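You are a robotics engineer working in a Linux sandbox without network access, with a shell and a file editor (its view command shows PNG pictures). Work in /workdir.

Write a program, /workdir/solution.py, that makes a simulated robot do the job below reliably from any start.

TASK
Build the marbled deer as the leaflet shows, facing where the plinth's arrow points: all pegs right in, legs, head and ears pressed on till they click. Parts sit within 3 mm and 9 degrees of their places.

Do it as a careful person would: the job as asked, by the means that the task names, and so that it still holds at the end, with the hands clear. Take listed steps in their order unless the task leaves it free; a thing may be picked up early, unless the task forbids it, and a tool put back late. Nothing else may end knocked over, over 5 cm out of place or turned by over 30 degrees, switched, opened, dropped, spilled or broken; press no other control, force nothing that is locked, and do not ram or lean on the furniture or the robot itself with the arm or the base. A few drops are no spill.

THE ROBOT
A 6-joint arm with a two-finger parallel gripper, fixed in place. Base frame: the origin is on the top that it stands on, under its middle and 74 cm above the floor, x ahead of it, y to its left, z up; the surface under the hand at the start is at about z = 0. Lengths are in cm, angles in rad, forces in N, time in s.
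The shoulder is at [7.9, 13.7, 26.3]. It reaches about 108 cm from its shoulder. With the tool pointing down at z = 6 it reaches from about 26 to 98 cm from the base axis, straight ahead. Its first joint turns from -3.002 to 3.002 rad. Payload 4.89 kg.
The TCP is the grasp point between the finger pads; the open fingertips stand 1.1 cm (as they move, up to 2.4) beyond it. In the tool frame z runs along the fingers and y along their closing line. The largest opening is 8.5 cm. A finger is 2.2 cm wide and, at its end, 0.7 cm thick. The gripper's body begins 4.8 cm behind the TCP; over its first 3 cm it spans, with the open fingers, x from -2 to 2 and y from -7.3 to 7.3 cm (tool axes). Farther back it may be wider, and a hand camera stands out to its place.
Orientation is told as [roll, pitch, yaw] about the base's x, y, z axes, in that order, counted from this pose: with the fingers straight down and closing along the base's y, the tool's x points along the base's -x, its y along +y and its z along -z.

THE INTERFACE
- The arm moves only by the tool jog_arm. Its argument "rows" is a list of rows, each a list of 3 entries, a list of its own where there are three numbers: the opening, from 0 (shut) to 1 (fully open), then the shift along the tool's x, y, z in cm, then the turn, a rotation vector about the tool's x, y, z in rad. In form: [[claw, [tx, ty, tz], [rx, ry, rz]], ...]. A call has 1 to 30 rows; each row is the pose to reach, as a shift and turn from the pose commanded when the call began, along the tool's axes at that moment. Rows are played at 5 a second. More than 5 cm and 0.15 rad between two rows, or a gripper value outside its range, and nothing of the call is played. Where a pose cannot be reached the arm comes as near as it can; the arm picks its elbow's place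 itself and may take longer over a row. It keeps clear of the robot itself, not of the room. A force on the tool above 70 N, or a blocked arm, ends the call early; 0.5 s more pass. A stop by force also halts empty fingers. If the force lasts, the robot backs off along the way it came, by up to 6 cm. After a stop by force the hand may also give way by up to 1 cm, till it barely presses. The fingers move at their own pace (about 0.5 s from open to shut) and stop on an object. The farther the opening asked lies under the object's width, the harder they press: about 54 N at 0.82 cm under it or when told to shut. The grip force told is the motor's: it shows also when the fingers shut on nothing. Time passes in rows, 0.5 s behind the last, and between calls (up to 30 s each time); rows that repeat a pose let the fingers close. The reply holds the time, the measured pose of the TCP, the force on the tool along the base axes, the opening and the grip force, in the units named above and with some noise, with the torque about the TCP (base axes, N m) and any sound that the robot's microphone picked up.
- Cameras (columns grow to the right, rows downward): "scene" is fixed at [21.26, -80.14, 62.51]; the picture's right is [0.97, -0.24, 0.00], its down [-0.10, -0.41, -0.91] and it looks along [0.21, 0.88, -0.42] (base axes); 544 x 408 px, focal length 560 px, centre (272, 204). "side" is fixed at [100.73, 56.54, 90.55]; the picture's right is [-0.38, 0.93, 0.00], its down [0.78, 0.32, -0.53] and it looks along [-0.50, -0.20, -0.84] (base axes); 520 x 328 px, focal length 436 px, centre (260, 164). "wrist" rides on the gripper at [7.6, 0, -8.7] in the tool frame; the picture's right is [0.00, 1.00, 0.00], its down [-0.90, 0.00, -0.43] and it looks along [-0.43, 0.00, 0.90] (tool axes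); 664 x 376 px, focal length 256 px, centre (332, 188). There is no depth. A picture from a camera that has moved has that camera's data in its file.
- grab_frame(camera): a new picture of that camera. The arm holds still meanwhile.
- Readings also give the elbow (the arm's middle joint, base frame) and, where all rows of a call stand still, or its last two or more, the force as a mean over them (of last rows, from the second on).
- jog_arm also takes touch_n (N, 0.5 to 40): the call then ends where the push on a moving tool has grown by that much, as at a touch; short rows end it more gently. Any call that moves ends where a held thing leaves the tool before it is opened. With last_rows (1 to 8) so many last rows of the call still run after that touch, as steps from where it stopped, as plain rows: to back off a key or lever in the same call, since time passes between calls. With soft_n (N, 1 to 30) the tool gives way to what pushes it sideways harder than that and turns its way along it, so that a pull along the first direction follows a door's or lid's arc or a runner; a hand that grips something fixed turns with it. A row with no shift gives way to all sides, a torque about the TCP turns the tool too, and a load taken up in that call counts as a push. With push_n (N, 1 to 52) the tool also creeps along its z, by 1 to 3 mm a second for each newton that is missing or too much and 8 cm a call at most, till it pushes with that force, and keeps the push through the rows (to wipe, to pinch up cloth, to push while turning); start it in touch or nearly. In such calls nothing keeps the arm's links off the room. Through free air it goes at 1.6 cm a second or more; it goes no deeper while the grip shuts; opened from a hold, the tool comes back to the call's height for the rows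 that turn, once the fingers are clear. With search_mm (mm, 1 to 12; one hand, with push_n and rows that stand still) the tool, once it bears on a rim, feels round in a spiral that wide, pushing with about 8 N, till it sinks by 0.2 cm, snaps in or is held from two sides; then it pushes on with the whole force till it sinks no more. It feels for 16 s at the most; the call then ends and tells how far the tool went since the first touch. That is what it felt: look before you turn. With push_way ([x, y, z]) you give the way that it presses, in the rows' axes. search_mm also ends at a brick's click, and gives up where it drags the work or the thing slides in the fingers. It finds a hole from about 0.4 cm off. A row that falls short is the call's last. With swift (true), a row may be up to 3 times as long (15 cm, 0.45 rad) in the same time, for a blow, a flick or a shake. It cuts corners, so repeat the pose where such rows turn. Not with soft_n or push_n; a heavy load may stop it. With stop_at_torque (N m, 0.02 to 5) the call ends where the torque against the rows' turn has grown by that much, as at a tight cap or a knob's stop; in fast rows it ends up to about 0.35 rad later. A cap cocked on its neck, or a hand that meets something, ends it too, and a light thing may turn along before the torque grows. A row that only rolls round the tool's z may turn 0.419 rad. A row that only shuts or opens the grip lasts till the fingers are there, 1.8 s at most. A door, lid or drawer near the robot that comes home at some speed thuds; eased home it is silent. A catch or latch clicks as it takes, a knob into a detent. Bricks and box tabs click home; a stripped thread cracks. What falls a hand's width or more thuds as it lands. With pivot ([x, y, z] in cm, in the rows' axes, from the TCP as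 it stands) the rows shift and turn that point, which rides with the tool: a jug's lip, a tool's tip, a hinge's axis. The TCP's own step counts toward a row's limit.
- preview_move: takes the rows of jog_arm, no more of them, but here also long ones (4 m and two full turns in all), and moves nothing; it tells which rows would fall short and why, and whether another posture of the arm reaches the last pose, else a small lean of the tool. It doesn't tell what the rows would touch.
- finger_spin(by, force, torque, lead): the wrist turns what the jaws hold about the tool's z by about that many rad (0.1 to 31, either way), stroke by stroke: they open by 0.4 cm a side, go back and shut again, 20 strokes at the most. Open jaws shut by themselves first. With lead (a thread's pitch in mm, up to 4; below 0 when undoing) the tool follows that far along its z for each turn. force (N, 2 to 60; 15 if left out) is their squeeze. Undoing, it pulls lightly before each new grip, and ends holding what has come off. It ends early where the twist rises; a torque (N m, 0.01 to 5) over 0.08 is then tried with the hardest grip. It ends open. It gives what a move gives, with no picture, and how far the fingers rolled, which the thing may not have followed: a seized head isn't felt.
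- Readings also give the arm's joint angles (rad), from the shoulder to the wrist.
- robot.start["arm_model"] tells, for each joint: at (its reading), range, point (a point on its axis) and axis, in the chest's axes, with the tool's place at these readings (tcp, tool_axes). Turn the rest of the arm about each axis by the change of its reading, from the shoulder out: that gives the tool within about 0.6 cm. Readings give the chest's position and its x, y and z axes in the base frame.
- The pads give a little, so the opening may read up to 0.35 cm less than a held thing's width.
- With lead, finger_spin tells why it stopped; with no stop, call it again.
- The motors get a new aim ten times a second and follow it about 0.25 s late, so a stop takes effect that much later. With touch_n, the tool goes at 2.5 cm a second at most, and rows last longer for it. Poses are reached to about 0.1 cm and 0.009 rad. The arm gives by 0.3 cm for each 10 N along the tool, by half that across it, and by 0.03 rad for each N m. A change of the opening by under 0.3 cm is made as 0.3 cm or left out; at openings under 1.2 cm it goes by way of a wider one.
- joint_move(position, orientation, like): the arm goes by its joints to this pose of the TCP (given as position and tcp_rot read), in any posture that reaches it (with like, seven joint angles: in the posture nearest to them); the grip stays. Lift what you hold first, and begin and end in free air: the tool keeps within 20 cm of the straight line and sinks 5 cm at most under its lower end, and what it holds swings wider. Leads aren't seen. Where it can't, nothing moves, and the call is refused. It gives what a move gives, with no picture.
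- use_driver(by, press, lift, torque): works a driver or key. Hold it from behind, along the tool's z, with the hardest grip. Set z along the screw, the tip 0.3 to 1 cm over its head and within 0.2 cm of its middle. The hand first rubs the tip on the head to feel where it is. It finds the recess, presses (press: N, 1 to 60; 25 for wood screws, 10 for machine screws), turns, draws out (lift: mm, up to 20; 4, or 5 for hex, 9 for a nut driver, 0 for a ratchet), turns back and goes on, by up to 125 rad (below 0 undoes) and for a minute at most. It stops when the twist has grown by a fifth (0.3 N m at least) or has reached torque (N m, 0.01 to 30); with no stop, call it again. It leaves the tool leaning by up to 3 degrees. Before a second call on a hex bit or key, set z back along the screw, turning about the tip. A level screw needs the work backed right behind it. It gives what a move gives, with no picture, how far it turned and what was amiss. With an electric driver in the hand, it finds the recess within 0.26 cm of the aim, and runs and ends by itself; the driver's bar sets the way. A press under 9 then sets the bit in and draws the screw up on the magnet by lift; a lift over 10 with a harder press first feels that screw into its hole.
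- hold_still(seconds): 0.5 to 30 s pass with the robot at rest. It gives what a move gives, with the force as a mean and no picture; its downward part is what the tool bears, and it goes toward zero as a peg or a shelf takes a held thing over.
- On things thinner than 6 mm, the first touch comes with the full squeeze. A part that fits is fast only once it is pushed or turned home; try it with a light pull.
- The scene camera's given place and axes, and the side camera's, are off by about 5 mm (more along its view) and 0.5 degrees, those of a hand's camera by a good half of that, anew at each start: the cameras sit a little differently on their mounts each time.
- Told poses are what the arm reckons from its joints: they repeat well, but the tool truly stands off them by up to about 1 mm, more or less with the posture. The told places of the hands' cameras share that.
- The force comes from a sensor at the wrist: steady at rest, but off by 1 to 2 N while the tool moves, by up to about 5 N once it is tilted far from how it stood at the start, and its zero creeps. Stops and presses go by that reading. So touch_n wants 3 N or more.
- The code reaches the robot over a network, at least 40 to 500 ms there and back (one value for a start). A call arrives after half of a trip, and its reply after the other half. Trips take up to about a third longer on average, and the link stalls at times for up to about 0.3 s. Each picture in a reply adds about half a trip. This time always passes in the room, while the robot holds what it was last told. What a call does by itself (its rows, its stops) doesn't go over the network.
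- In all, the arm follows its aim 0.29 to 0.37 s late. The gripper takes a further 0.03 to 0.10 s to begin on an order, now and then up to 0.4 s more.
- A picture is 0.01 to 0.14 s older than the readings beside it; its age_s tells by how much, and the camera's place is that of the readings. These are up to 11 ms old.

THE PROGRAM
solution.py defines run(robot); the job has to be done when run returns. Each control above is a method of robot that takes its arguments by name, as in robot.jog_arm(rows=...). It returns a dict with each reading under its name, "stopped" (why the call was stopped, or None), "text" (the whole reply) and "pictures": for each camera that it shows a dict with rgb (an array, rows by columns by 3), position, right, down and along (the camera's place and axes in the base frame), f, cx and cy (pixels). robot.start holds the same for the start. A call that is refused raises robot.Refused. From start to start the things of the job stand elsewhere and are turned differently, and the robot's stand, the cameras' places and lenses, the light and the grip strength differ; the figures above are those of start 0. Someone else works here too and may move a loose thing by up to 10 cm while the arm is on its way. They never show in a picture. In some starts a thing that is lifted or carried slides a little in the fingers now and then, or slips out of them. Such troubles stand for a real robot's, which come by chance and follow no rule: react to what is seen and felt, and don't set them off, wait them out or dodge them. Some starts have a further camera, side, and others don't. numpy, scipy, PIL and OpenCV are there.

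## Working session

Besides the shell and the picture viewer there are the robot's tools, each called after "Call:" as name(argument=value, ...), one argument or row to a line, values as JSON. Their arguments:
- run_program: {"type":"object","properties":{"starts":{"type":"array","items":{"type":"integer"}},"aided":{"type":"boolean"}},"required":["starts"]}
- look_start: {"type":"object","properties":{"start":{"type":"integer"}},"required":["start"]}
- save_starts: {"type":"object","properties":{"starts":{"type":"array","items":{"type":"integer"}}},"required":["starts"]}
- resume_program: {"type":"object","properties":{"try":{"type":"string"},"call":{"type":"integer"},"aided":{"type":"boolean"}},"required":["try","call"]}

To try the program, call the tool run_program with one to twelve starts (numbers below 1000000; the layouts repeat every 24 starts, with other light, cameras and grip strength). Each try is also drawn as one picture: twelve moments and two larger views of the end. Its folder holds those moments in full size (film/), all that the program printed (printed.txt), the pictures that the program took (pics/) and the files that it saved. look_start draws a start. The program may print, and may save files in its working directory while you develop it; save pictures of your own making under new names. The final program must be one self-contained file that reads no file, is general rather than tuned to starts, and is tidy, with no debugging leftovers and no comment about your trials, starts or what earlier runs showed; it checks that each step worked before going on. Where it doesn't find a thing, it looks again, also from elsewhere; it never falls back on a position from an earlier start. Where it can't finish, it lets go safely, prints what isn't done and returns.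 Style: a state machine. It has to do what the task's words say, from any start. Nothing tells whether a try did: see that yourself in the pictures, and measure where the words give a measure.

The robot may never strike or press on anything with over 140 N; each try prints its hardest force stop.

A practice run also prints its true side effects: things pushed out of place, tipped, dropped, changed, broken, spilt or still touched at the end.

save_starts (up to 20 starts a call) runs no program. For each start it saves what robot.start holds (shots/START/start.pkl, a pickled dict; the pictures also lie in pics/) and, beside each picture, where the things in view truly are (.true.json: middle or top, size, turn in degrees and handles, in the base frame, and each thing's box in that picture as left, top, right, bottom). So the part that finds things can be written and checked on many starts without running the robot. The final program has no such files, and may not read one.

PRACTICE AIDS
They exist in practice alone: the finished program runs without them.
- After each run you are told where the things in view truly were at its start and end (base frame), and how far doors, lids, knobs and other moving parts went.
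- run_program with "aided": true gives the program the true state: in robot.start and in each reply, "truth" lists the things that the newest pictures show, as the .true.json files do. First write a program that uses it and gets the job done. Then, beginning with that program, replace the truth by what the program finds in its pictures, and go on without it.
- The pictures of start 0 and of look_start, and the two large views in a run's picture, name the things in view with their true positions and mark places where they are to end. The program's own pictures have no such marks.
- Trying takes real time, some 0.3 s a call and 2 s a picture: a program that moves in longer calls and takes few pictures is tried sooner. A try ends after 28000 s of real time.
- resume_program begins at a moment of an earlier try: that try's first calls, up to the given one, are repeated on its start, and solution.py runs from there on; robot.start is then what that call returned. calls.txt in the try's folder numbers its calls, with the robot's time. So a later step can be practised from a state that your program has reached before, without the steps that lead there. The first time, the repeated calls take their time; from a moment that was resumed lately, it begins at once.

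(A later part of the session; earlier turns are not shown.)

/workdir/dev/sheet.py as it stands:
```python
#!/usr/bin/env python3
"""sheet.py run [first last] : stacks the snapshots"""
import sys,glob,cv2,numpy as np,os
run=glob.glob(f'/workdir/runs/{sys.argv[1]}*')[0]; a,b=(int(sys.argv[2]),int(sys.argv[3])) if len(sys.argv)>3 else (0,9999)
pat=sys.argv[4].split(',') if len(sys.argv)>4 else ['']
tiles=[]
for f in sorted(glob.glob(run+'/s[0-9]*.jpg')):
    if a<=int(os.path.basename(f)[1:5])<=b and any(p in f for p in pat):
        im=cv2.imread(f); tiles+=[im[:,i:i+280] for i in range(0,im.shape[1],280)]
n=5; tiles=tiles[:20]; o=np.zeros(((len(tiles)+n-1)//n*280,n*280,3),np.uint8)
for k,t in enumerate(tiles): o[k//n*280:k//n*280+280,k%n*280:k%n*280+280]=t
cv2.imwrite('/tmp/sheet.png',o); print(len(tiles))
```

```bash
cd /workdir; for s in 48 57 69 75; do echo "--- $s"; awk '/===== head/{p=1} /===== left ear/{p=0} p' runs/020_start$s/log.txt | grep -E "touch|push|CHECK|TROUBLE" | cut -c1-150; done; grep -h "CHECK body" runs/020_*/log.txt | cut -c1-150
```

```text
--- 48
[379] touch 4 1.225 [0.245 0.024 0.99 ]
[382] touch 6 1.175 [0.177 0.1   1.61 ]
[385] touch 8 1.125 [0.194 0.301 2.259]
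[388] touch 10 0.955 [-0.169  0.135 -1.491]
[390] touch None 0.955 [-0.148  0.009 -1.41 ]
[393] touch 12 0.595 [-0.341  0.401  0.628]
[395] push 20 0.486
[396] push 30 -0.044
[402] CHECK head 0.914 675.0 [ 0.061 -0.043 -0.013 -0.003 -0.005  0.018] deer 0.854
--- 57
[396] touch 4 1.176 [-0.473 -0.319  1.566]
[399] touch 6 1.127 [-0.354 -0.63   2.466]
[402] touch 8 0.577 [-0.261  0.308  1.369]
[405] touch 10 0.547 [ 0.165 -0.408  1.33 ]
[407] touch None 0.557 [-0.22   0.437  0.859]
[410] touch 12 0.517 [-0.266 -0.135  1.318]
[412] push 20 0.407
[413] push 30 -0.043
[419] CHECK head 0.744 850.0 [ 0.071  0.023 -0.031 -0.003  0.     0.012] deer 0.788
[421] CHECK head 0.787 1127.0 [ 0.042  0.007 -0.026  0.003 -0.003  0.012] deer 0.77
--- 69
[398] touch 4 1.308 [ 0.27  -0.305  1.971]
[401] touch 6 1.238 [ 0.462 -0.558  2.472]
[404] touch 8 1.188 [ 0.805 -0.394  3.034]
[407] touch 10 1.058 [ 0.181 -0.203 -0.079]
[409] touch None 1.058 [ 0.134 -0.238 -0.079]
[412] touch 12 0.658 [-0.222 -0.845  2.178]
[414] push 20 0.528
[415] push 30 0.447
[416] push 38 -0.003
[422] CHECK head 0.817 762.0 [ 0.025 -0.017  0.009  0.006 -0.003  0.001] deer 0.907
--- 75
[439] TROUBLE examine the head is no longer where it was
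[480] touch 4 1.181 [-1.568 -0.278  0.75 ]
[483] touch 6 1.091 [-1.761  0.239  1.679]
[486] touch 8 0.551 [-1.396  0.749  0.849]
[489] touch 10 0.531 [-1.41   0.692  0.169]
[491] touch None 0.531 [-1.394  0.676  0.099]
[494] touch 12 0.541 [-0.118  0.445  0.3  ]
[496] push 20 0.411
[497] push 30 -0.019
[503] CHECK head 0.82 737.0 [ 0.007 -0.033  0.019  0.003 -0.    -0.004] deer 0.841
[186] CHECK body 0.968 384.0 [-0.043  0.013 -0.028  0.002  0.004 -0.013] deer 0.985
[179] CHECK body 0.921 395.0 [ 0.004  0.002  0.013  0.003 -0.002 -0.006] deer 0.981
[206] CHECK body 0.92 435.0 [ 0.033 -0.004  0.081 -0.001  0.005 -0.016] deer 0.964
[212] CHECK body 0.91 420.0 [-0.003 -0.033  0.059 -0.002  0.002 -0.016] deer 0.95
[183] CHECK body 0.95 404.0 [-0.014  0.031  0.02   0.002  0.002 -0.009] deer 0.956
[218] CHECK body 0.908 370.0 [-0.03  -0.047  0.043 -0.003  0.009  0.005] deer 0.977
```

```bash
cd /workdir; for s in 57 75; do echo "--- $s"; awk '/===== left ear/{p=1} p' runs/020_start$s/log.txt | grep -vE "inspect|spot|search" | cut -c1-150 | head -95; done
```

```text
--- 57
[421] ===== left ear 988
[427] grasp 4.1 width 2.08 line [-0.7 -0.2  0.7] along [ 0.3 -1.  -0. ] lean 0.098
[428] before grip 0.96 106.0 [-0.017  0.001  0.023]
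[432] touched down -0.123
[435] gripped -0.08
[437] in hand 0.952 [-0.062  0.016 -0.001 -0.015 -0.008  0.027]
[443] in hand 0.868 [ 0.027 -0.013 -0.006 -0.019  0.002 -0.013]
[443] deer 0.806 216.0 [ 0.072  0.145 -0.063 -0.003 -0.005  0.   ]
[446] in hand 0.898 [-0.     0.007  0.014 -0.001 -0.017  0.002]
[446] deer 0.826 277.0 [ 0.072  0.15  -0.059 -0.003 -0.006 -0.   ]
[450] touch 4 1.305 [-0.218  0.183  0.47 ]
[453] touch 6 1.295 [-0.108  0.298  0.848]
[456] touch 8 1.295 [-0.228  0.183  0.92 ]
[459] touch 10 1.245 [0.066 0.387 0.006]
[461]    ! stopped in row 4: it sank and bears again, or is held from two sides; the comman ['the tool went since the first touch: [0.31, -0.17, -0.43
[462] touch None -0.259 [0.58  0.522 2.642]
[469] CHECK left ear 0.917 130.0 [ 0.06   0.009 -0.083  0.013  0.035  0.038] deer 0.753
[469] ===== right ear 1113
[473] stopover inf 8.724 [-0.11  0.98 -0.16  0.84]
[474] grasp 5.0 width 5.146 line [ 0.5 -0.  -0.9] along [ 0.3 -0.9  0.2] lean 0.194
[475] before grip 0.789 70.0 [-0.004  0.005  0.016]
[479] touched down -0.087
[482] gripped 0.014
[484] in hand 0.873 [-0.044 -0.003 -0.055 -0.019 -0.001 -0.001]
[488] in hand 0.894 [-0.003  0.006  0.005 -0.025  0.012 -0.021]
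[499] grasp 3.2 width 2.08 line [-0.7  0.2 -0.7] along [-0.  -1.  -0.3] lean 0.248
[500] before grip 0.928 96.0 [-0.002 -0.002  0.005]
[504] touched down -0.082
[507] gripped -0.15
[509] in hand 0.934 [-0.016  0.024  0.004  0.019 -0.007 -0.003]
[515] in hand 0.891 [ 0.001 -0.007  0.002  0.001 -0.005 -0.009]
[515] deer 0.751 386.0 [-0.017  0.114 -0.027 -0.004  0.005  0.004]
[519] in hand 0.896 [-0.002  0.001  0.009  0.001 -0.001 -0.003]
[519] deer 0.746 431.0 [-0.015  0.12  -0.031 -0.004  0.004  0.004]
[524] touch 4 1.247 [-0.055  0.102 -0.161]
[527] touch 6 1.177 [-0.115 -0.025  0.648]
[530] touch 8 1.186 [0.178 0.469 1.175]
[533] touch 10 1.157 [-0.515  0.275  1.063]
[535]    ! stopped in row 4: the held thing left the tool; the commanded pose is now the me ['the tool went since the first touch: [-0.05, -0.42, -0.2
[535] TROUBLE insert the part slipped out of the fingers
[553] stopover 5.468 5.907 [ 0.13 -0.99  0.03  0.72]
[555] grasp 5.5 width 2.11 line [-0.7 -0.  -0.7] along [ 0.5  0.6 -0.6] lean 0.937
[556] before grip 0.962 155.0 [-0.035 -0.005  0.03 ]
[560] touched down -0.047
[563] gripped -0.11
[565] in hand 0.96 [ 0.102  0.031  0.004  0.012  0.006 -0.001]
[571] in hand 0.812 [ 0.004 -0.01   0.006  0.003 -0.006  0.011]
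[571] deer 0.705 1556.0 [ 0.036 -0.12  -0.059 -0.007 -0.006  0.01 ]
[575] in hand 0.73 [ 0.027 -0.007 -0.02   0.014  0.052  0.003]
[575] deer 0.719 2509.0 [ 0.025 -0.156 -0.059 -0.009 -0.006  0.007]
[580] touch 4 0.179 [-0.612 -0.253  0.756]
[581]    !  ['heard: snap']
[581] push 20 -0.118
[587] CHECK right ear 0.905 218.0 [-0.082 -0.012 -0.045  0.017 -0.005  0.007] deer 0.744
[587] ===== left antler 1408
[592] grasp 0.0 width 0.984 line [0. 1. 0.] along [ 0.  0. -1.] lean 0.003
[593] before grip 0.834 110.0 [ 0.007 -0.016 -0.   ]
[598] gripped 0.016
[600] in hand 0.71 [ 0.014  0.022  0.059  0.002  0.009 -0.011]
[606] in hand 0.482 [-0.013  0.006  0.015  0.006 -0.005  0.013]
[606] TROUBLE aim the antler can't be made out in the fingers
[635] grasp 0.9 width 0.984 line [-0. -1. -0.] along [ 0.5  0.  -0.9] lean 0.679
[636] before grip 0.652 85.0 [-0.007  0.023 -0.025]
[639] touched down -0.054
[642] gripped 0.016
[644] in hand 0.723 [-0.015  0.011 -0.014 -0.025 -0.038  0.028]
[649] in hand 0.724 [ 0.005  0.01  -0.042 -0.006  0.007 -0.018]
[649] deer 0.627 466.0 [-0.063  0.003  0.013 -0.    -0.005  0.   ]
[652] in hand 0.596 [-0.026  0.002  0.017 -0.012  0.041 -0.011]
[652] deer 0.663 643.0 [-0.054  0.004  0.004 -0.    -0.005 -0.001]
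[656] touch 4 1.127 [-0.395  0.13   0.116]
[659] touch 6 1.107 [-0.123 -0.138 -0.048]
[662] touch 8 -0.074 [ 1.479 -1.103  5.379]
[668] CHECK left antler 0.64 193.0 [-0.116  0.052 -0.084 -0.007  0.005 -0.031] deer 0.736
[670] CHECK left antler 0.698 300.0 [-0.068  0.017 -0.085 -0.01  -0.003 -0.025] deer 0.725
[672] CHECK left antler 0.719 414.0 [-0.038  0.017 -0.066 -0.011  0.    -0.03 ] deer 0.74
[672] ===== right antler 1628
[677] grasp 0.0 width 0.984 line [-0. -1. -0.] along [ 0.  0. -1.] lean 0.008
[678] before grip 0.865 94.0 [ 0.025  0.009 -0.003]
[683] gripped 0.016
[685] in hand 0.642 [ 0.066  0.014  0.016  0.006 -0.01  -0.009]
[691] in hand 0.502 [-0.007  0.003  0.     0.001 -0.001  0.013]
[691] deer 0.814 691.0 [-0.007  0.045 -0.046 -0.003 -0.002  0.001]
[695] in hand 0.535 [ 0.009  0.015 -0.007  0.001  0.    -0.006]
[695] deer 0.804 1157.0 [-0.005  0.036 -0.049 -0.004 -0.002  0.001]
[700] touch 4 0.003 [0.134 0.177 0.008]
[706] CHECK right antler 0.774 210.0 [ 0.035  0.004 -0.084  0.01  -0.007  0.016] deer 0.752
[706] ===== muzzle 1694
[712] grasp 0.9 width 3.588 line [1. 0. 0.] along [ 0.   0.3 -0.9] lean 0.347
[713] before grip 1.0 106.0 [-0.013 -0.018  0.002]
[717] touched down -0.11
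[720] gripped -0.028
[722] in hand 0.889 [ 0.102  0.016  0.047 -0.005  0.019  0.004]
[728] in hand 0.942 [-0.005  0.002  0.002  0.007  0.009 -0.002]
[728] deer 0.474 2131.0 [ 0.007 -0.008 -0.017 -0.003 -0.004 -0.006]
--- 75
[503] ===== left ear 1079
[508] stopover inf 5.057 [-0.23  0.97  0.09  0.84]
[509] grasp 0.9 width 2.08 line [ 0.7  0.2 -0.7] along [ 0.3 -1.  -0. ] lean 0.098
[510] before grip 0.957 99.0 [ 0.005  0.    -0.003]
[514] touched down -0.06
[517] gripped -0.08
[519] in hand 0.877 [0.061 0.036 0.035 0.007 0.015 0.083]
[522] in hand 0.847 [-0.042  0.008  0.003  0.018 -0.021 -0.004]
[534] grasp 4.2 width 2.08 line [-0.7 -0.2  0.7] along [-0.3 -0.8 -0.6] lean 0.771
[535] before grip 0.844 72.0 [-0.057 -0.001 -0.027]
[539] touched down -0.049
[542] gripped -0.08
[544] in hand 0.807 [-0.069  0.043 -0.029 -0.006 -0.011  0.005]
[550] in hand 0.741 [-0.009  0.011 -0.008 -0.003  0.028  0.004]
[550] deer 0.814 768.0 [ 0.024  0.078 -0.035 -0.001 -0.    -0.001]
[554] in hand 0.566 [-0.003  0.007  0.001  0.003  0.002 -0.005]
[554] deer 0.801 1016.0 [ 0.015  0.073 -0.05  -0.001  0.    -0.   ]
[559] touch 4 0.06 [-1.016  0.154  1.141]
[560] push 20 -0.12
[561]    !  ['heard: snap']
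[561] push 30 -0.34
[567] CHECK left ear 0.854 149.0 [ 0.056  0.114 -0.078 -0.01   0.01  -0.048] deer 0.762
[567] ===== right ear 1216
[573] stopover inf inf False
[574] nudge [ -2.084 -11.818   0.   ] 0.359
[593] stopover inf inf False
[595] nudge [-0. -8.  0.] 0.495
[614] TROUBLE examine the right ear can't be made out where it was
[627] stopover 6.031 7.373 [0.16 0.98 0.08 0.76]
[628] grasp 6.0 width 2.08 line [ 0.7 -0.2  0.7] along [ 0.2 -0.8 -0.5] lean 0.574
[629] before grip 0.876 94.0 [-0.052  0.005  0.036]
[631] TROUBLE pick the fingers met something on their way round the right ear
[648] stopover 7.953 9.327 [0.15 0.99 0.06 0.77]
[649] grasp 8.0 width 2.08 line [ 0.7 -0.2  0.7] along [ 0.2 -0.8 -0.5] lean 0.579
[650] before grip 0.86 96.0 [-0.061  0.003  0.077]
[653] TROUBLE pick the fingers met something on their way round the right ear
[670] stopover 9.864 8.282 [0.18 0.98 0.08 0.78]
[673] grasp 3.5 width 2.08 line [-0.7  0.2 -0.7] along [ 0.1 -0.9 -0.4] lean 0.408
[674] before grip 0.925 71.0 [-0.036 -0.002  0.044]
[677] touched down -0.037
[680] gripped -0.12
[682] in hand 0.945 [-0.092  0.029 -0.006 -0.003  0.001 -0.046]
[685]    ! stopped in row 12: the held thing left the tool; the commanded pose is now the m ['heard: thud']
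[685] TROUBLE set_down the part slipped out of the fingers
[704] grasp 4.7 width 2.08 line [0.7 0.2 0.7] along [ 0.6 -0.6 -0.5] lean 0.911
[705] before grip 0.968 97.0 [-0.003  0.011  0.06 ]
[708] touched down -0.033
[711] gripped -0.12
[713] in hand 0.943 [0.104 0.041 0.109 0.027 0.043 0.022]
[719] in hand 0.868 [ 0.004  0.023 -0.018  0.018 -0.003 -0.   ]
[719] deer 0.74 891.0 [-0.094  0.098 -0.013  0.002  0.005 -0.003]
[722] in hand 0.845 [-0.004 -0.019  0.047  0.007 -0.021  0.02 ]
[722] deer 0.744 1481.0 [-0.115  0.14  -0.011  0.004  0.006 -0.002]
[726] touch 4 0.103 [-0.142  0.252  0.316]
[727] push 20 -0.153
[728]    !  ['heard: snap']
[728] push 30 -0.386
[734] CHECK right ear 0.819 126.0 [-0.094  0.151 -0.07   0.062 -0.027 -0.108] deer 0.72
[734] ===== left antler 1707
[740] grasp 0.0 width 0.984 line [0. 1. 0.] along [ 0.  0. -1.] lean 0.003
[741] before grip 0.858 102.0 [ 0.042 -0.014 -0.002]
[746] gripped 0.016
[748] in hand 0.716 [0.    0.013 0.012 0.003 0.018 0.027]
[753] in hand 0.571 [-0.027  0.006  0.03   0.003 -0.013  0.008]
[753] deer 0.698 1047.0 [ 0.045  0.02  -0.049 -0.001 -0.005 -0.008]
[756] in hand 0.49 [-0.022  0.004  0.028  0.     0.002 -0.005]
[756] TROUBLE aim the antler can't be made out in the fingers
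[785] grasp 0.9 width 0.984 line [0. 1. 0.] along [ 0.5  0.  -0.9] lean 0.678
[786] before grip 0.776 142.0 [ 0.017 -0.011  0.04 ]
[789] touched down -0.042
[792] gripped 0.016
[794] in hand 0.753 [ 0.041  0.021  0.083 -0.006  0.024  0.009]
[799] in hand 0.737 [ 0.023  0.013  0.01   0.006  0.043 -0.004]
[799] deer 0.619 996.0 [-0.036  0.04  -0.046  0.001 -0.003 -0.012]
[802] in hand 0.7 [ 0.003  0.004 -0.007  0.003  0.003  0.004]
[802] deer 0.612 1356.0 [-0.021  0.044 -0.064  0.001 -0.004 -0.012]
[806] touch 4 0.013 [ 0.363 -0.173  0.683]
[812] CHECK left antler 0.769 253.0 [-0.097  0.042 -0.044 -0.007 -0.023 -0.006] deer 0.703
[812] ===== right antler 1865
[817] grasp 0.0 width 0.984 line [-0. -1. -0.] along [ 0.  0. -1.] lean 0.003
[818] before grip 0.872 91.0 [-0.039  0.004 -0.001]
[823] gripped 0.016
[825] in hand 0.674 [ 0.004  0.033  0.045 -0.001  0.008  0.008]
[830] in hand 0.519 [-0.019  0.005 -0.004  0.006 -0.014  0.004]
[830] deer 0.843 668.0 [ 0.05   0.018 -0.024 -0.001 -0.002 -0.001]
[833] in hand 0.557 [ 0.006  0.007  0.007 -0.005  0.011  0.   ]
[833] deer 0.831 1096.0 [ 0.062  0.014 -0.036 -0.002 -0.003 -0.002]
[837] touch 4 -0.121 [ 0.616 -0.863  1.814]
[843] CHECK right antler 0.745 208.0 [ 0.065 -0.048 -0.064  0.003  0.013 -0.042] deer 0.73
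[845] CHECK right antler 0.796 334.0 [ 0.071 -0.048 -0.075  0.004  0.012 -0.039] deer 0.713
[845] ===== muzzle 1920
[852] stopover inf 1.199 [ 0. -0.  1.  0.]
[853] grasp 0.2 width 3.588 line [1. 0. 0.] along [ 0.  -0.2 -1. ] lean 0.177
[854] before grip 0.942 111.0 [ 0.01  -0.036  0.005]
[858] touched down -0.075
```

```bash
cd /workdir; ls runs/020_start57 | grep -E "^s0(6|7)" | head -60 | tr '\n' ' '; python3 dev/sheet.py 020_start57 586 760 inhand,seat,check; cat dev/src/c_edges.py dev/src/d_fit.py
```

```text
s0600_inhand.jpg s0606_inhand.jpg s0634_inspect.jpg s0636_pregrasp.jpg s0644_inhand.jpg s0649_inhand.jpg s0649_seat.jpg s0652_inhand.jpg s0652_seat.jpg s0668_check.jpg s0670_check.jpg s0672_check.jpg s0676_inspect.jpg s0678_pregrasp.jpg s0685_inhand.jpg s0691_inhand.jpg s0691_seat.jpg s0695_inhand.jpg s0695_seat.jpg s0706_check.jpg s0710_inspect.jpg s0713_pregrasp.jpg s0722_inhand.jpg s0728_inhand.jpg s0746_inspect.jpg s0749_pregrasp.jpg s0757_inhand.jpg s0759_inhand.jpg s0768_inspect.jpg s0772_pregrasp.jpg s0778_inhand.jpg s0786_inhand.jpg 20
# ---------------------------------------------------------------- pictures and edge fitting

def ramp(v, low, high):
    return np.clip((v - low) / (high - low), 0, 1)


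def likeness(rgb, colour):
    """How much balanced pixels (the table is 1, 1, 1) look like a colour, from 0 to 1."""
    r, g, b = np.moveaxis(np.log(np.maximum(rgb, 0) + 0.06), -1, 0)
    light = rgb.mean(-1)
    if colour == "blue":
        return ramp(b - r, 0.12, 0.3) * ramp(g - r, -0.03, 0.06) * ramp(b - g, 0.0, 0.08)
    if colour == "pink":
        return ramp(r - g, 0.12, 0.28) * ramp(b - g, -0.1, 0.0) * ramp(r - b, 0.0, 0.08)
    if colour == "teal":
        return ramp(g - r, 0.25, 0.5) * ramp(g - b, -0.15, -0.03)
    if colour == "gold":
        return ramp(g - b, 0.45, 0.8) * ramp(r - g, 0.05, 0.18)
    if colour == "wood":
        return ramp(r - b, 0.2, 0.35) * ramp(g - b, 0.1, 0.2) * ramp(r - g, 0.03, 0.1) * ramp(g - b, 0.9, 0.6)
    tint = np.maximum(np.abs(r - g), np.abs(b - g))
    if colour == "white":
        return ramp(tint, 0.3, 0.15) * ramp(light, 0.3, 0.6)
    if colour == "black":
        return ramp(light, 0.85, 0.5) * ramp(tint, 0.55, 0.35)
    return ramp(rgb[..., 1], 0.9, 0.5)


class Camera:
    """A camera's place on its holder, as told and as found."""

    def __init__(self, mount):
        self.told = self.mount = mount


class View:
    """A picture with the pose of what holds the camera, and the solids that stand in its way."""

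    def __init__(self, picture, holder, camera, screens=()):
        rgb = picture["rgb"].astype(np.float32)
        some = rgb[::4, ::4].reshape(-1, 3)
        plain = (np.ptp(some, axis=1) < 0.35 * some.max(1)) & (some.mean(1) > 60)
        self.grey = np.median(some[plain], 0) if plain.sum() > 200 else np.full(3, 128, np.float32)
        self.rgb = rgb / self.grey
        self.f, self.centre = picture["f"], np.array([picture["cx"], picture["cy"]]) - 0.5
        self.size = np.array(rgb.shape[1::-1])
        self.holder, self.camera, self.screens = holder, camera, list(screens)

    @property
    def pose(self):
        return self.holder @ self.camera.mount

    def behind(self, screens):
        other = copy.copy(self)
        other.screens = self.screens + list(screens)
        return other

    def moved(self, T):
        """The same picture, with the camera and its screens moved."""
        other = copy.copy(self)
        other.holder, other.screens = T @ self.holder, [solid.moved(T) for solid in self.screens]
        return other

    def pixels(self, local):
        return self.centre + self.f * local[..., :2] / np.maximum(local[..., 2:], 0.5)

    def project(self, points):
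        return self.pixels(carry(inverse(self.pose), points))

    def rays(self, pixels):
        flat = (np.asarray(pixels, float) - self.centre) / self.f
        return np.concatenate([flat, np.ones_like(flat[..., :1])], -1) @ self.pose[:3, :3].T

    def on_level(self, pixels, z):
        eye, rays = self.pose[:3, 3], self.rays(pixels)
        return eye + rays * (z - eye[2]) / np.minimum(rays[..., 2:], -0.02)

    def inside(self, pixels, border=3):
        return ((pixels >= border) & (pixels <= self.size - 1 - border)).all(-1)

    def shows(self, points, screens=(), grow=0.0):
        """Which of the points lie in the picture with nothing before them."""
        eye, flat = self.pose[:3, 3], np.reshape(points, (-1, 3))
        shown = self.inside(self.project(flat)) & ((flat - eye) @ self.pose[:3, 2] > 1)
        shown[shown] = first_hit(self.screens + list(screens), eye, flat[shown] - eye, grow) > 1
        return shown.reshape(np.shape(points)[:-1])

    def sample(self, pixels, image=None):
        where, image = np.asarray(pixels, np.float32), self.rgb if image is None else image
        got = cv2.remap(image, where.reshape(len(where), -1, 2), None, cv2.INTER_CUBIC, borderMode=cv2.BORDER_REPLICATE)
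        return got.reshape(where.shape[:-1] + image.shape[2:])


Edges = namedtuple("Edges", "points pixels normals colours crease source")


def outline(shape, T, view, screens=(), spacing=2.0):
    """Points along the edges of a shape at pose T that the view should show."""
    to_camera = inverse(view.pose) @ T
    eye = inverse(to_camera)[:3, 3]
    pieces = []
    for i, solid in enumerate(shape.solids):
        local = carry(to_camera, solid.points)
        if local[:, 2].min() < 1.0:
            continue
        order = cv2.convexHull(view.pixels(local).astype(np.float32), returnPoints=False).ravel()
        loop = solid.points[order]
        pieces.append((loop, np.roll(loop, -1, 0), solid.colour, i, False, 0, order))
        if len(solid.lines):
            sight = unit(eye - solid.lines[:, 0])[:, None]
            shown = np.flatnonzero(((solid.lines[:, 2:] * sight).sum(-1) > 0.15).all(1))
            if len(shown):
                pieces.append((solid.lines[shown, 0], solid.lines[shown, 1], solid.colour, i, True, 1, shown))
    for i, mark in enumerate(shape.marks):
        if unit(eye - mark.points.mean(0)) @ mark.normal > 0.3:
            order = np.arange(len(mark.points))
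            if cv2.contourArea(view.pixels(carry(to_camera, mark.points)).astype(np.float32), True) < 0:
                order = order[::-1]
            loop = mark.points[order]
            pieces.append((loop, np.roll(loop, -1, 0), mark.colour, -1 - i, False, 2, order))
    found = []
    for start, end, colour, owner, crease, kind, order in pieces:
        step = view.pixels(carry(to_camera, end)) - view.pixels(carry(to_camera, start))
        length = np.linalg.norm(step, axis=1) + 1e-9
        total = np.cumsum(length)
        at = np.arange(spacing / 2, total[-1], max(spacing, total[-1] / 250))
        k = np.searchsorted(total, at)
        share = 1 - (total[k] - at) / length[k]
        n = len(at)
        found.append((start[k] + (end[k] - start[k]) * share[:, None], step[k, ::-1] * [1, -1] / length[k, None],
                      np.full(n, colour, "U6"), np.full(n, owner), np.full(n, crease),
                      np.c_[np.full(n, kind), np.full(n, owner), order[k], np.roll(order, -1)[k], share]))
    if not found:
        return Edges(np.zeros((0, 3)), np.zeros((0, 2)), np.zeros((0, 2)), np.zeros(0, "U6"), np.zeros(0, bool), np.zeros((0, 5)))
    points, normals, colours, owners, crease, source = (np.concatenate(c) for c in zip(*found))
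    pixels = view.pixels(carry(to_camera, points))
    keep = view.inside(pixels)
    rays = points - eye
    reach = np.linalg.norm(rays, axis=1)
    for i, solid in enumerate(shape.solids):
        depth = (1 - solid.entry(eye, rays)) * reach
        keep &= (owners == i) | (depth < np.where(owners < 0, 0.6, 0.0))
    world = carry(T, points)
    eye = view.pose[:3, 3]
    keep &= first_hit(list(screens) + view.screens, eye, world - eye, 0.12) > 1 - 0.15 / reach
    return Edges(points[keep], pixels[keep], normals[keep], colours[keep], crease[keep], source[keep])


CONTRAST = np.array([[0.3, 0.59, 0.11], [0.7, -0.7, 0.0], [-0.3, -0.3, 0.6]], np.float32).T


def find_edges(view, edges, window):
    """For each edge point, the offset of the picture's edge along its normal, and how sure that is."""
    n = len(edges.pixels)
    if not n:
        return np.zeros(0), np.zeros(0)
    steps = np.arange(-2 * round(2 * window) - 6, 2 * round(2 * window) + 7) / 2
    along = edges.normals[:, ::-1] * [1, -1]
    line = edges.pixels[:, None] + steps[:, None] * edges.normals[:, None]
    rgb = sum(view.sample(line + side * along[:, None]) for side in (-0.8, 0, 0.8)) / 3
    change = (rgb[:, 4:-2] + rgb[:, 5:-1] / 2 - rgb[:, 2:-4] - rgb[:, 1:-5] / 2) @ CONTRAST / 2
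    inner, outer = rgb[:, :-6], rgb[:, 6:]
    slope = np.linalg.norm(change, axis=-1)
    strength = slope / (0.25 + (inner + outer).mean(-1) / 2)
    fits = np.ones_like(strength)
    for colour in set(edges.colours):
        rows = (edges.colours == colour) & ~edges.crease
        fits[rows] = 0.15 + 0.85 * likeness(inner[rows], colour)
        if colour == "hole":
            fits[rows] *= change[rows, :, 0] > 0
        elif colour != "white":
            fits[rows] *= 1 - 0.5 * likeness(outer[rows], colour)
    offsets = steps[3:-3]
    peak = np.zeros_like(strength, bool)
    peak[:, 1:-1] = (slope[:, 1:-1] >= slope[:, :-2]) & (slope[:, 1:-1] > slope[:, 2:])
    sure = peak * fits * strength ** 2 / (strength ** 2 + 0.035 ** 2)
    best = (sure * (0.1 + np.minimum(strength, 0.2)) * np.exp(-0.5 * (offsets / window) ** 2)).argmax(1)
    best = np.clip(best, 1, len(offsets) - 2)
    row = np.arange(n)
    before, here, after = (slope[row, best + k] for k in (-1, 0, 1))
    fine = np.clip((after - before) / np.maximum(2 * here - before - after, 1e-6) / 4, -0.25, 0.25)
    return offsets[best] + fine, sure[row, best] * np.where(edges.crease, 0.4, 1.0)


def pixel_gradient(view, local, normals):
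    """How a point's pixel moves along the normal as the point moves along the camera's axes."""
    flat = (normals * local[:, :2]).sum(1, keepdims=True) / local[:, 2:]
    return np.c_[normals, -flat] * view.f / local[:, 2:]
Fit = namedtuple("Fit", "pose score spread seen")
WIDE, NEAR, FINE = (8, 6, 4, 3, 2, 1.5, 1, 1), (4, 3, 2, 1.5, 1, 1), (2, 1.5, 1, 1)
EDGE_NOISE, VIEW_NOISE = 1.0, 0.015
MOUNT_ERROR = np.array([0.2, 0.2, 0.3, 0.004, 0.004, 0.004])


def weights(offsets, sure, window):
    return sure / (1 + (offsets / (0.3 + 0.4 * window)) ** 2) ** 2 / EDGE_NOISE ** 2


def drop_unknowns(H, g, spreads):
    """Takes the last unknowns, which have these spreads about zero, out of normal equations."""
    n = len(g) - len(spreads)
    gain = H[:n, n:] @ np.linalg.inv(H[n:, n:] + np.diag(1 / np.square(spreads)))
    return H[:n, :n] - gain @ H[n:, :n], g[:n] - gain @ g[n:]


def fit(shape, start, views, spread, windows=NEAR, screens=(), axes=np.eye(3), prior=None, pivot=None, spacing=2.0):
    """The pose at which the shape's edges lie best on those of the pictures.

    spread tells how far it may be from prior: three shifts of the pivot and three turns, along axes.
    The score is the share of the edges that the pictures bear out.
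    """
    prior = start if prior is None else prior
    pivot = shape.middle if pivot is None else pivot
    T, hold = start, 1 / np.square(spread)
    for window in windows:
        centre = carry(T, pivot)
        H, g, hits, seen = np.zeros((7, 7)), np.zeros(7), 0.0, 0.0
        for view in views:
            edges = outline(shape, T, view, screens, spacing * (1.5 if window > 2 else 1))
            if len(edges.points) < 4:
                continue
            offsets, sure = find_edges(view, edges, window)
            world, pose = carry(T, edges.points), view.pose
            slope = pixel_gradient(view, carry(inverse(pose), world), edges.normals) @ pose[:3, :3].T
            swell = np.where(edges.crease, 0.0, 1.0)
            J = np.c_[slope @ axes, np.cross(world - centre, slope) @ axes, swell, slope]
            w = weights(offsets, sure, window)
            dH, dg = drop_unknowns(J.T @ (J * w[:, None]), J.T @ (w * offsets), [VIEW_NOISE if len(views) > 1 else 1e-4] * 3)
            H, g = H + dH, g + dg
            hits += (ramp(sure, 0.1, 0.4) * ramp(np.abs(offsets), 1.5, 0.7))[~edges.crease].sum()
            seen += swell.sum()
        H, g = drop_unknowns(H, g, [0.15])
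        back = np.r_[(carry(prior, pivot) - centre) @ axes, Rotation.from_matrix(prior[:3, :3] @ T[:3, :3].T).as_rotvec() @ axes]
        H = H + np.diag(hold)
        change = np.linalg.solve(H, g + hold * back)
        R = turn(axes @ change[3:])
        T = frame(centre + axes @ change[:3] - R @ centre, R) @ T
    return Fit(T, hits / max(seen, 1), np.sqrt(np.diag(np.linalg.inv(H))), seen)


def calibrate(camera, targets, windows):
    """Finds the camera's true place on the hand. targets: [shape, pose, views, spread of the pose]."""
    for window in windows:
        H = np.diag(1 / np.square(MOUNT_ERROR))
        g, back = H @ twist(camera.mount, camera.told), []
        for shape, T, views, spread in targets:
            A, b = np.zeros((12, 12)), np.zeros(12)
            for view in views:
                edges = outline(shape, T, view)
                offsets, sure = find_edges(view, edges, window)
                C = inverse(view.pose) @ T
                local = carry(C, edges.points)
                slope = pixel_gradient(view, local, edges.normals)
                own = slope @ C[:3, :3]
                J = np.c_[-slope, -np.cross(local, slope), own, np.cross(edges.points, own), slope]
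                w = weights(offsets, sure, window)
                dA, db = drop_unknowns(J.T @ (J * w[:, None]), J.T @ (w * offsets), [VIEW_NOISE] * 3)
                A, b = A + dA, b + db
            dH, dg = drop_unknowns(A, b, spread)
            H, g = H + dH, g + dg
            back.append((A[6:, 6:] + np.diag(1 / np.square(spread)), A[6:, :6], b[6:]))
        change = np.linalg.solve(H, g)
        camera.mount = camera.mount @ frame(change[:3], change[3:])
        for target, (own, mixed, b) in zip(targets, back):
            step = np.linalg.solve(own, b - mixed @ change)
            target[1] = target[1] @ frame(step[:3], step[3:])
```

View /tmp/sheet.png

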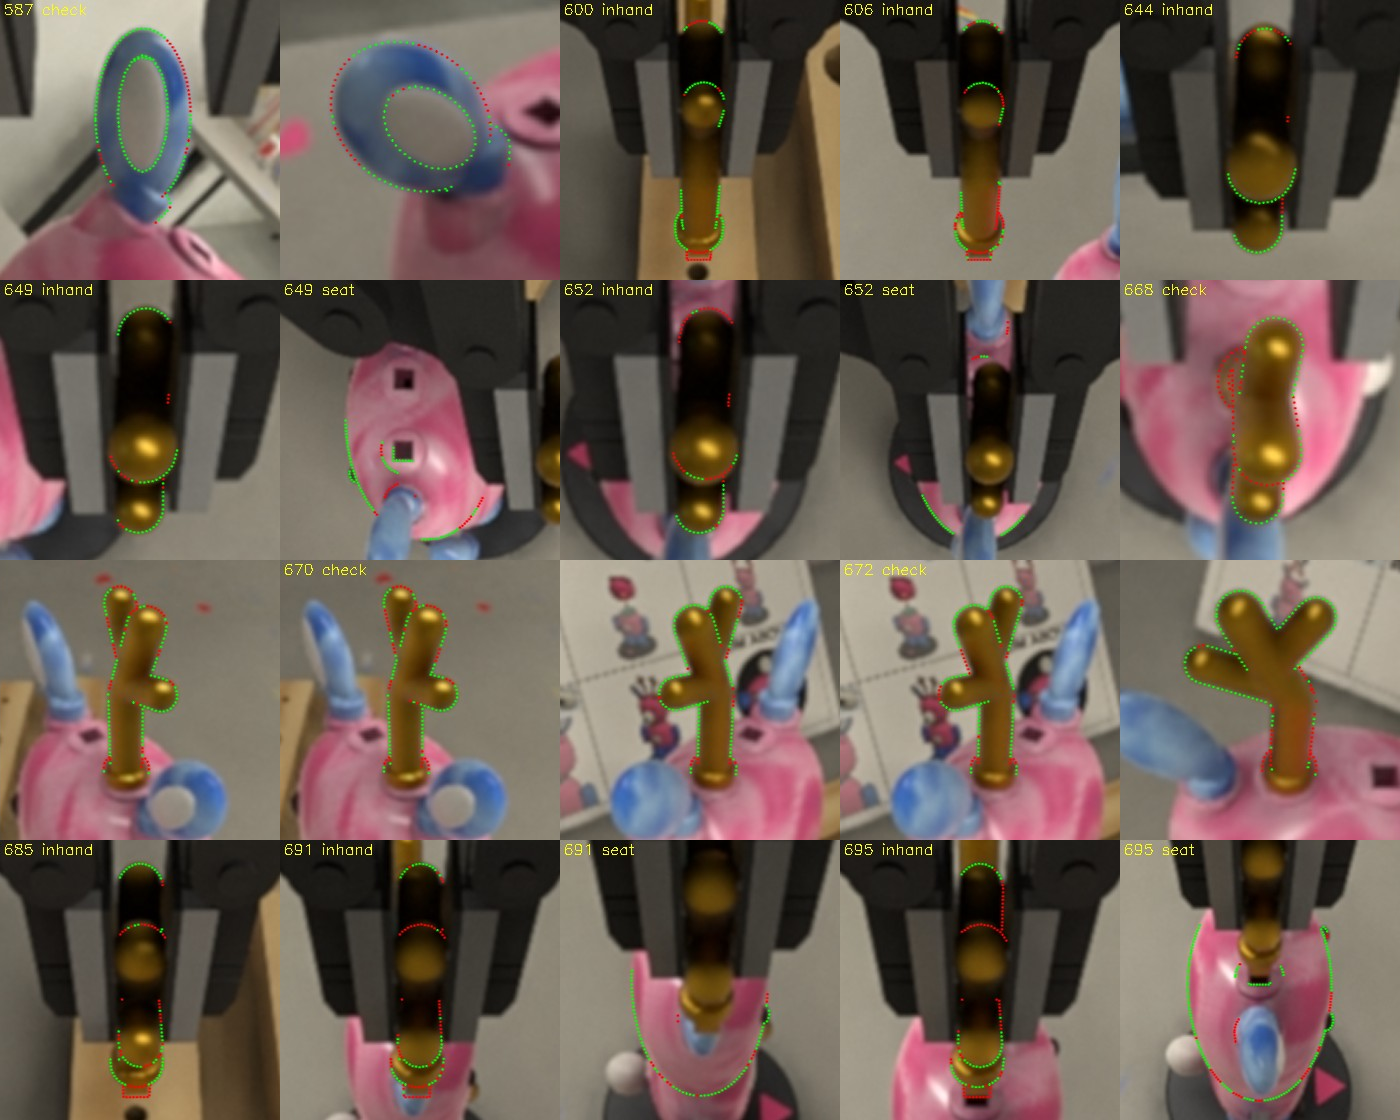

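```bash
cd /workdir; cat dev/lib.py; cat dev/main_dev.py | head -90; cat dev/src/j_table.py
```

```text
import glob,pickle,sys,os,inspect,time
import types
for f in ['head']+sorted(os.path.basename(x)[:-3] for x in glob.glob('/workdir/dev/src/?_*.py')):
    p=f'/workdir/dev/src/{f}.py'; exec(compile(open(p).read(),p,'exec'))
np.set_printoptions(precision=3,suppress=True,linewidth=170)
def grid(ims,n):
    h=max(i.shape[0] for i in ims);w=max(i.shape[1] for i in ims);r=(len(ims)+n-1)//n
    o=np.zeros((r*h,n*w,3),np.uint8)
    for k,i in enumerate(ims): o[k//n*h:k//n*h+i.shape[0],k%n*w:k%n*w+i.shape[1]]=i
    return o
def draw(view,shape,T,screens=(),size=300,label='',half=None):
    e=outline(shape,T,view,screens,1.5); o,w=find_edges(view,e,1.)
    P=view.project(carry(T,shape.points)); P=np.clip(P,0,view.size); c=(P.min(0)+P.max(0))/2; h=half or max(np.ptp(P,axis=0).max()/2+8,20); k=size/(2*h)
    M=np.array([[-k,0,size/2+k*c[0]],[0,-k,size/2+k*c[1]]])
    im=cv2.warpAffine(np.clip(view.rgb*view.grey,0,255).astype(np.uint8)[:,:,::-1].copy(),M,(size,size),flags=cv2.INTER_CUBIC)
    for p,oo,ww in zip(e.pixels@M[:,:2].T+M[:,2],o,w):
        col=(0,255,0) if abs(oo)<.7 and ww>.15 else (0,0,255)
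        cv2.circle(im,tuple((p*8).round().astype(int)),5,col,-1,cv2.LINE_AA,3)
    cv2.putText(im,label,(3,12),0,.42,(0,255,255),1)
    return im
exec(compile(open('/workdir/dev/devkit.py').read(),'/workdir/dev/devkit.py','exec'))
def log(*a): print(*[round(float(x),3) if isinstance(x,(float,np.floating)) else x for x in a])
def replies(run):
    d=glob.glob(f'/workdir/runs/{run}*')[0]; out=[]
    with open(d+'/replies.pkl','rb') as f:
        while True:
            try: out.append(pickle.load(f))
            except EOFError: break
    return d,out
thaw=lambda p:_thaw(pickle.load(open(p,'rb')),{})
class Replay:
    """Plays back a run's replies from call n on."""
    class Refused(Exception): pass
    def __init__(s,run,n=0):
        s.d,R=replies(run); s.R={r[0]:r for r in R}; s.n=n; _STATE['n']=n
        s.start=s.full(min(s.R)) if min(s.R)==0 else None
    def full(s,n):
        r=dict(s.R[n][3]); k=n-min(s.R)
        r['pictures']={c:dict(p,rgb=cv2.imdecode(p['rgb'],1)) for c,p in r['pictures'].items()}
        return r
    def __getattr__(s,name):
        def call(**kw):
            s.n+=1; _STATE['n']=s.n
            if s.n not in s.R or s.R[s.n][1]!=name: raise EOFError(f'replay diverges at {s.n}: {name}')
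            return s.full(s.n)
        return call
def resumed(run,label):
    d=glob.glob(f'/workdir/runs/{run}*')[0]; f=sorted(glob.glob(f'{d}/k*{label}*.pkl'))[0]
    b=thaw(f); b.hand.robot=Replay(run,int(os.path.basename(f)[1:5])); return b
os.makedirs('/tmp/rp',exist_ok=True); os.chdir('/tmp/rp')
import json
def shot_truth(s):
    tr={}
    for f in glob.glob(f'/workdir/shots/{s}/pics/*.true.json'):
        for t in json.load(open(f))['things']: tr[t['name']+str(t['centre'])]=t
    return list(tr.values())
def run_views(run):
    """all pictures of a run as (n, camera name, View), and the truth"""
    rp=Replay(run); hand=Hand(rp); out=[]; tr={}; reading=rp.start
    for n in sorted(rp.R):
        r=rp.full(n)
        for t in r.get('truth',[]): tr[t['name']+str(np.round(t['centre']))]=t
        if 'position' in r: reading=r
        for c,p in r['pictures'].items():
            if c=='wrist':
                H=camera_pose(p)@inverse(hand.camera.told); v=View(p,H,hand.camera,[s.moved(H) for s in finger_screens(min(reading['width'],8.5))]+arm_screens(H)[:-1])
            else: v=View(p,camera_pose(p),Camera(np.eye(4)),arm_screens(tool_pose(reading)))
            v.hand=tool_pose(reading); out.append((n,c,v))
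    return out,list(tr.values())
def bgr(v): return np.clip(v.rgb*v.grey,0,255).astype(np.uint8)[:,:,::-1].copy()
def survey_data(run,upto=100):
    """wrist views (calibrated), kept scout, truth"""
    d=glob.glob(f'/workdir/runs/{run}*')[0]; b=thaw(sorted(glob.glob(d+'/k*survey*.pkl'))[0]); rp=Replay(run); V=[]; w=8.5
    for n in sorted(rp.R):
        if n>upto: break
        r=rp.R[n][3]; w=min(r.get('width',w),8.5)
        if 'wrist' in r['pictures'] and n>6:
            p=rp.full(n)['pictures']['wrist']; H=camera_pose(p)@inverse(b.hand.camera.told)
            v=View(p,H,b.hand.camera,[s.moved(H) for s in finger_screens(w)]+arm_screens(H)[:-1]); v.n=n; V.append(v)
    return V,b,pickle.load(open(d+'/truth.pkl','rb'))
def crop(v,place,r,size=200):
    c=v.project(np.array(place,float)); h=r*v.f/((place-v.pose[:3,3])@v.pose[:3,2]); k=size/(2*h)
    return cv2.warpAffine(bgr(v),np.array([[-k,0,size/2+k*c[0]],[0,-k,size/2+k*c[1]]]),(size,size),flags=cv2.INTER_CUBIC)
def run(robot):
    if _RESUME:
        _STATE['n'] = _RESUME[0]
        import base64
        b = _thaw(_pickle.loads(base64.b64decode(_RESUME[1])), {}); b.hand.robot = _Recorder(robot); b.step = None
        for p in b.pads: p[2] = []
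        first = b.choose
    else:
        b = Builder(_Recorder(robot)); first = b.survey
    if _LAST < 99: del STEPS[_LAST:]
    globals()["MOST_TROUBLES"] = 7
    b.run(first)
    log('END', round(_time.time() - _STATE['t0']), dict(b.troubles), sorted(b.unsure))
# ---------------------------------------------------------------- what is known of the table

SEATS = {"plinth": np.eye(4)}
for _step in STEPS:
    SEATS[_step.name] = SEATS[_step.onto] @ _step.seat
KINDS = {"plinth": "plinth", **{step.name: step.kind for step in STEPS}}


class Thing:
    """A loose thing, where it was last seen, and how well it was made out there."""

    def __init__(self, kind, pose, score=1.0):
        self.kind, self.pose, self.score = kind, pose, score
        self.snags = self.stopovers = 0

    @property
    def shape(self):
        return SHAPES[self.kind]

    @property
    def place(self):
        return carry(self.pose, self.shape.middle)

    @property
    def solids(self):
        return self.shape.moved(self.pose).solids


def family(kind):
    return kind.split()[-1]


class Table:
    """The loose things, the fixtures, and the deer as far as it is built."""

    def __init__(self):
        self.things, self.walls, self.known_top = [], [], []
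        self.plinth = self.leaflet = None
        self.built = {"plinth": np.eye(4)}

    def wanted(self):
        """The kinds of the things that should be lying loose, each as often as it is there."""
        return ["block"] + [step.kind for step in STEPS if step.name not in self.built]

    def like(self, kind):
        return [thing for thing in self.things if family(thing.kind) == family(kind)]

    def share(self, kind):
        return sum(family(other) == family(kind) for other in self.wanted())

    def missing(self, score):
        """The kinds of which too few have been made out that well."""
        return sorted({kind for kind in self.wanted() if sum(thing.score >= score for thing in self.like(kind)) < self.share(kind)})

    def add(self, thing):
        """Notes a thing; where that makes one too many of its kind, the least certain goes."""
        self.things.append(thing)
        self.known_top.append(thing.place)
        if len(self.like(thing.kind)) > self.share(thing.kind):
            self.things.remove(min(self.like(thing.kind), key=lambda other: other.score))

    def is_uneven(self, place):
        return min(solid.gap(place * [1, 1, 0]) for solid in self.solids() if is_support(solid)) < 4

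    def explaining(self, colour):
        """The known solids that account for a patch of that colour in a picture."""
        return [solid for solid in self.solids() if not is_support(solid) or solid.colour == colour]

    def ground(self, step):
        """Places all over the table round the plinth, within the arm's reach."""
        steps = np.arange(-56, 57, step)
        places = self.plinth[:3, 3] * [1, 1, 0] + np.stack(np.meshgrid(steps, steps, [0]), -1).reshape(-1, 3)
        x, y, _ = carry(inverse(self.leaflet.pose), places).T
        return places[(np.min([solid.gap(places + Z) for solid in self.walls + STAND], 0) > 1) & ((np.abs(x) > 21) | (y < -9.5))
                      & (np.linalg.norm(places - self.plinth[:3, 3], axis=1) < 56) & (np.linalg.norm(places[:, :2] - BASE[:2], axis=1) < 102)]

    def deer(self, names=None):
        """The built parts, or those of them that are named, in the plinth's axes."""
        names = self.built if names is None else names
        return sum((SHAPES[KINDS[name]].moved(self.built[name]) for name in names), Shape())

    def seat(self, step):
        return self.plinth @ self.built[step.onto] @ step.seat

    def deer_solids(self, without=None):
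        return self.deer([name for name in self.built if name != without]).moved(self.plinth).solids

    def surroundings(self, without=None):
        return self.walls + [solid for thing in self.things + [self.leaflet] if thing not in (without, None) for solid in thing.solids]

    def solids(self, without=None):
        return self.surroundings(without) + ([] if self.plinth is None else self.deer_solids())

    def free_spots(self, without=None, count=2):
        """Roomy places within easy reach, on the part of the table where things have been seen to lie."""
        hull = cv2.convexHull(np.array(self.known_top, np.float32)[:, :2].copy())
        (left, near), (right, far) = hull.min((0, 1)), hull.max((0, 1))
        spots = np.array([(x, y, 0) for x in np.arange(left, right, 2) for y in np.arange(near, far, 2)
                          if cv2.pointPolygonTest(hull, (float(x), float(y)), True) > -3])
        room = np.min([solid.gap(spots + 2 * Z) for solid in self.solids(without) + STAND], 0)
        tall = np.min([solid.gap(spots + 15 * Z) for solid in self.solids(without) + STAND], 0)
        merit = np.minimum(room, 10) + 0.3 * np.minimum(tall, 22) - 0.4 * np.maximum(np.abs(np.linalg.norm(spots[:, :2] - BASE[:2], axis=1) - 60) - 12, 0)
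        chosen = []
        for i in np.argsort(-merit):
            if len(chosen) < count and room[i] > 4.5 and all(np.linalg.norm(spots[i] - other) > 10 for other in chosen):
                chosen.append(spots[i])
        return chosen


def viewpoints(place, distances, slants, mount):
    """Hand poses whose camera looks at a place, with the distance and the slant of each."""
    poses, notes = [], []
    for distance, slant, yaw in itertools.product(distances, slants, np.radians(np.arange(0, 360, 15))):
        R = turn(Z * yaw) @ HAND_DOWN @ turn(-Y * slant)
        poses.append(frame(place - R @ (mount[:3, 3] + distance * mount[:3, 2]), R))
        notes.append((distance, slant))
    return np.array(poses), *np.transpose(notes)


def hidden_share(eye, place, radius, screens):
    """How much of a ball round a place the screens hide from an eye."""
    points = place + radius * np.array([0 * X, X, -X, Y, -Y, Z])
    return np.mean(first_hit(screens, eye, points - eye) < 1)
```

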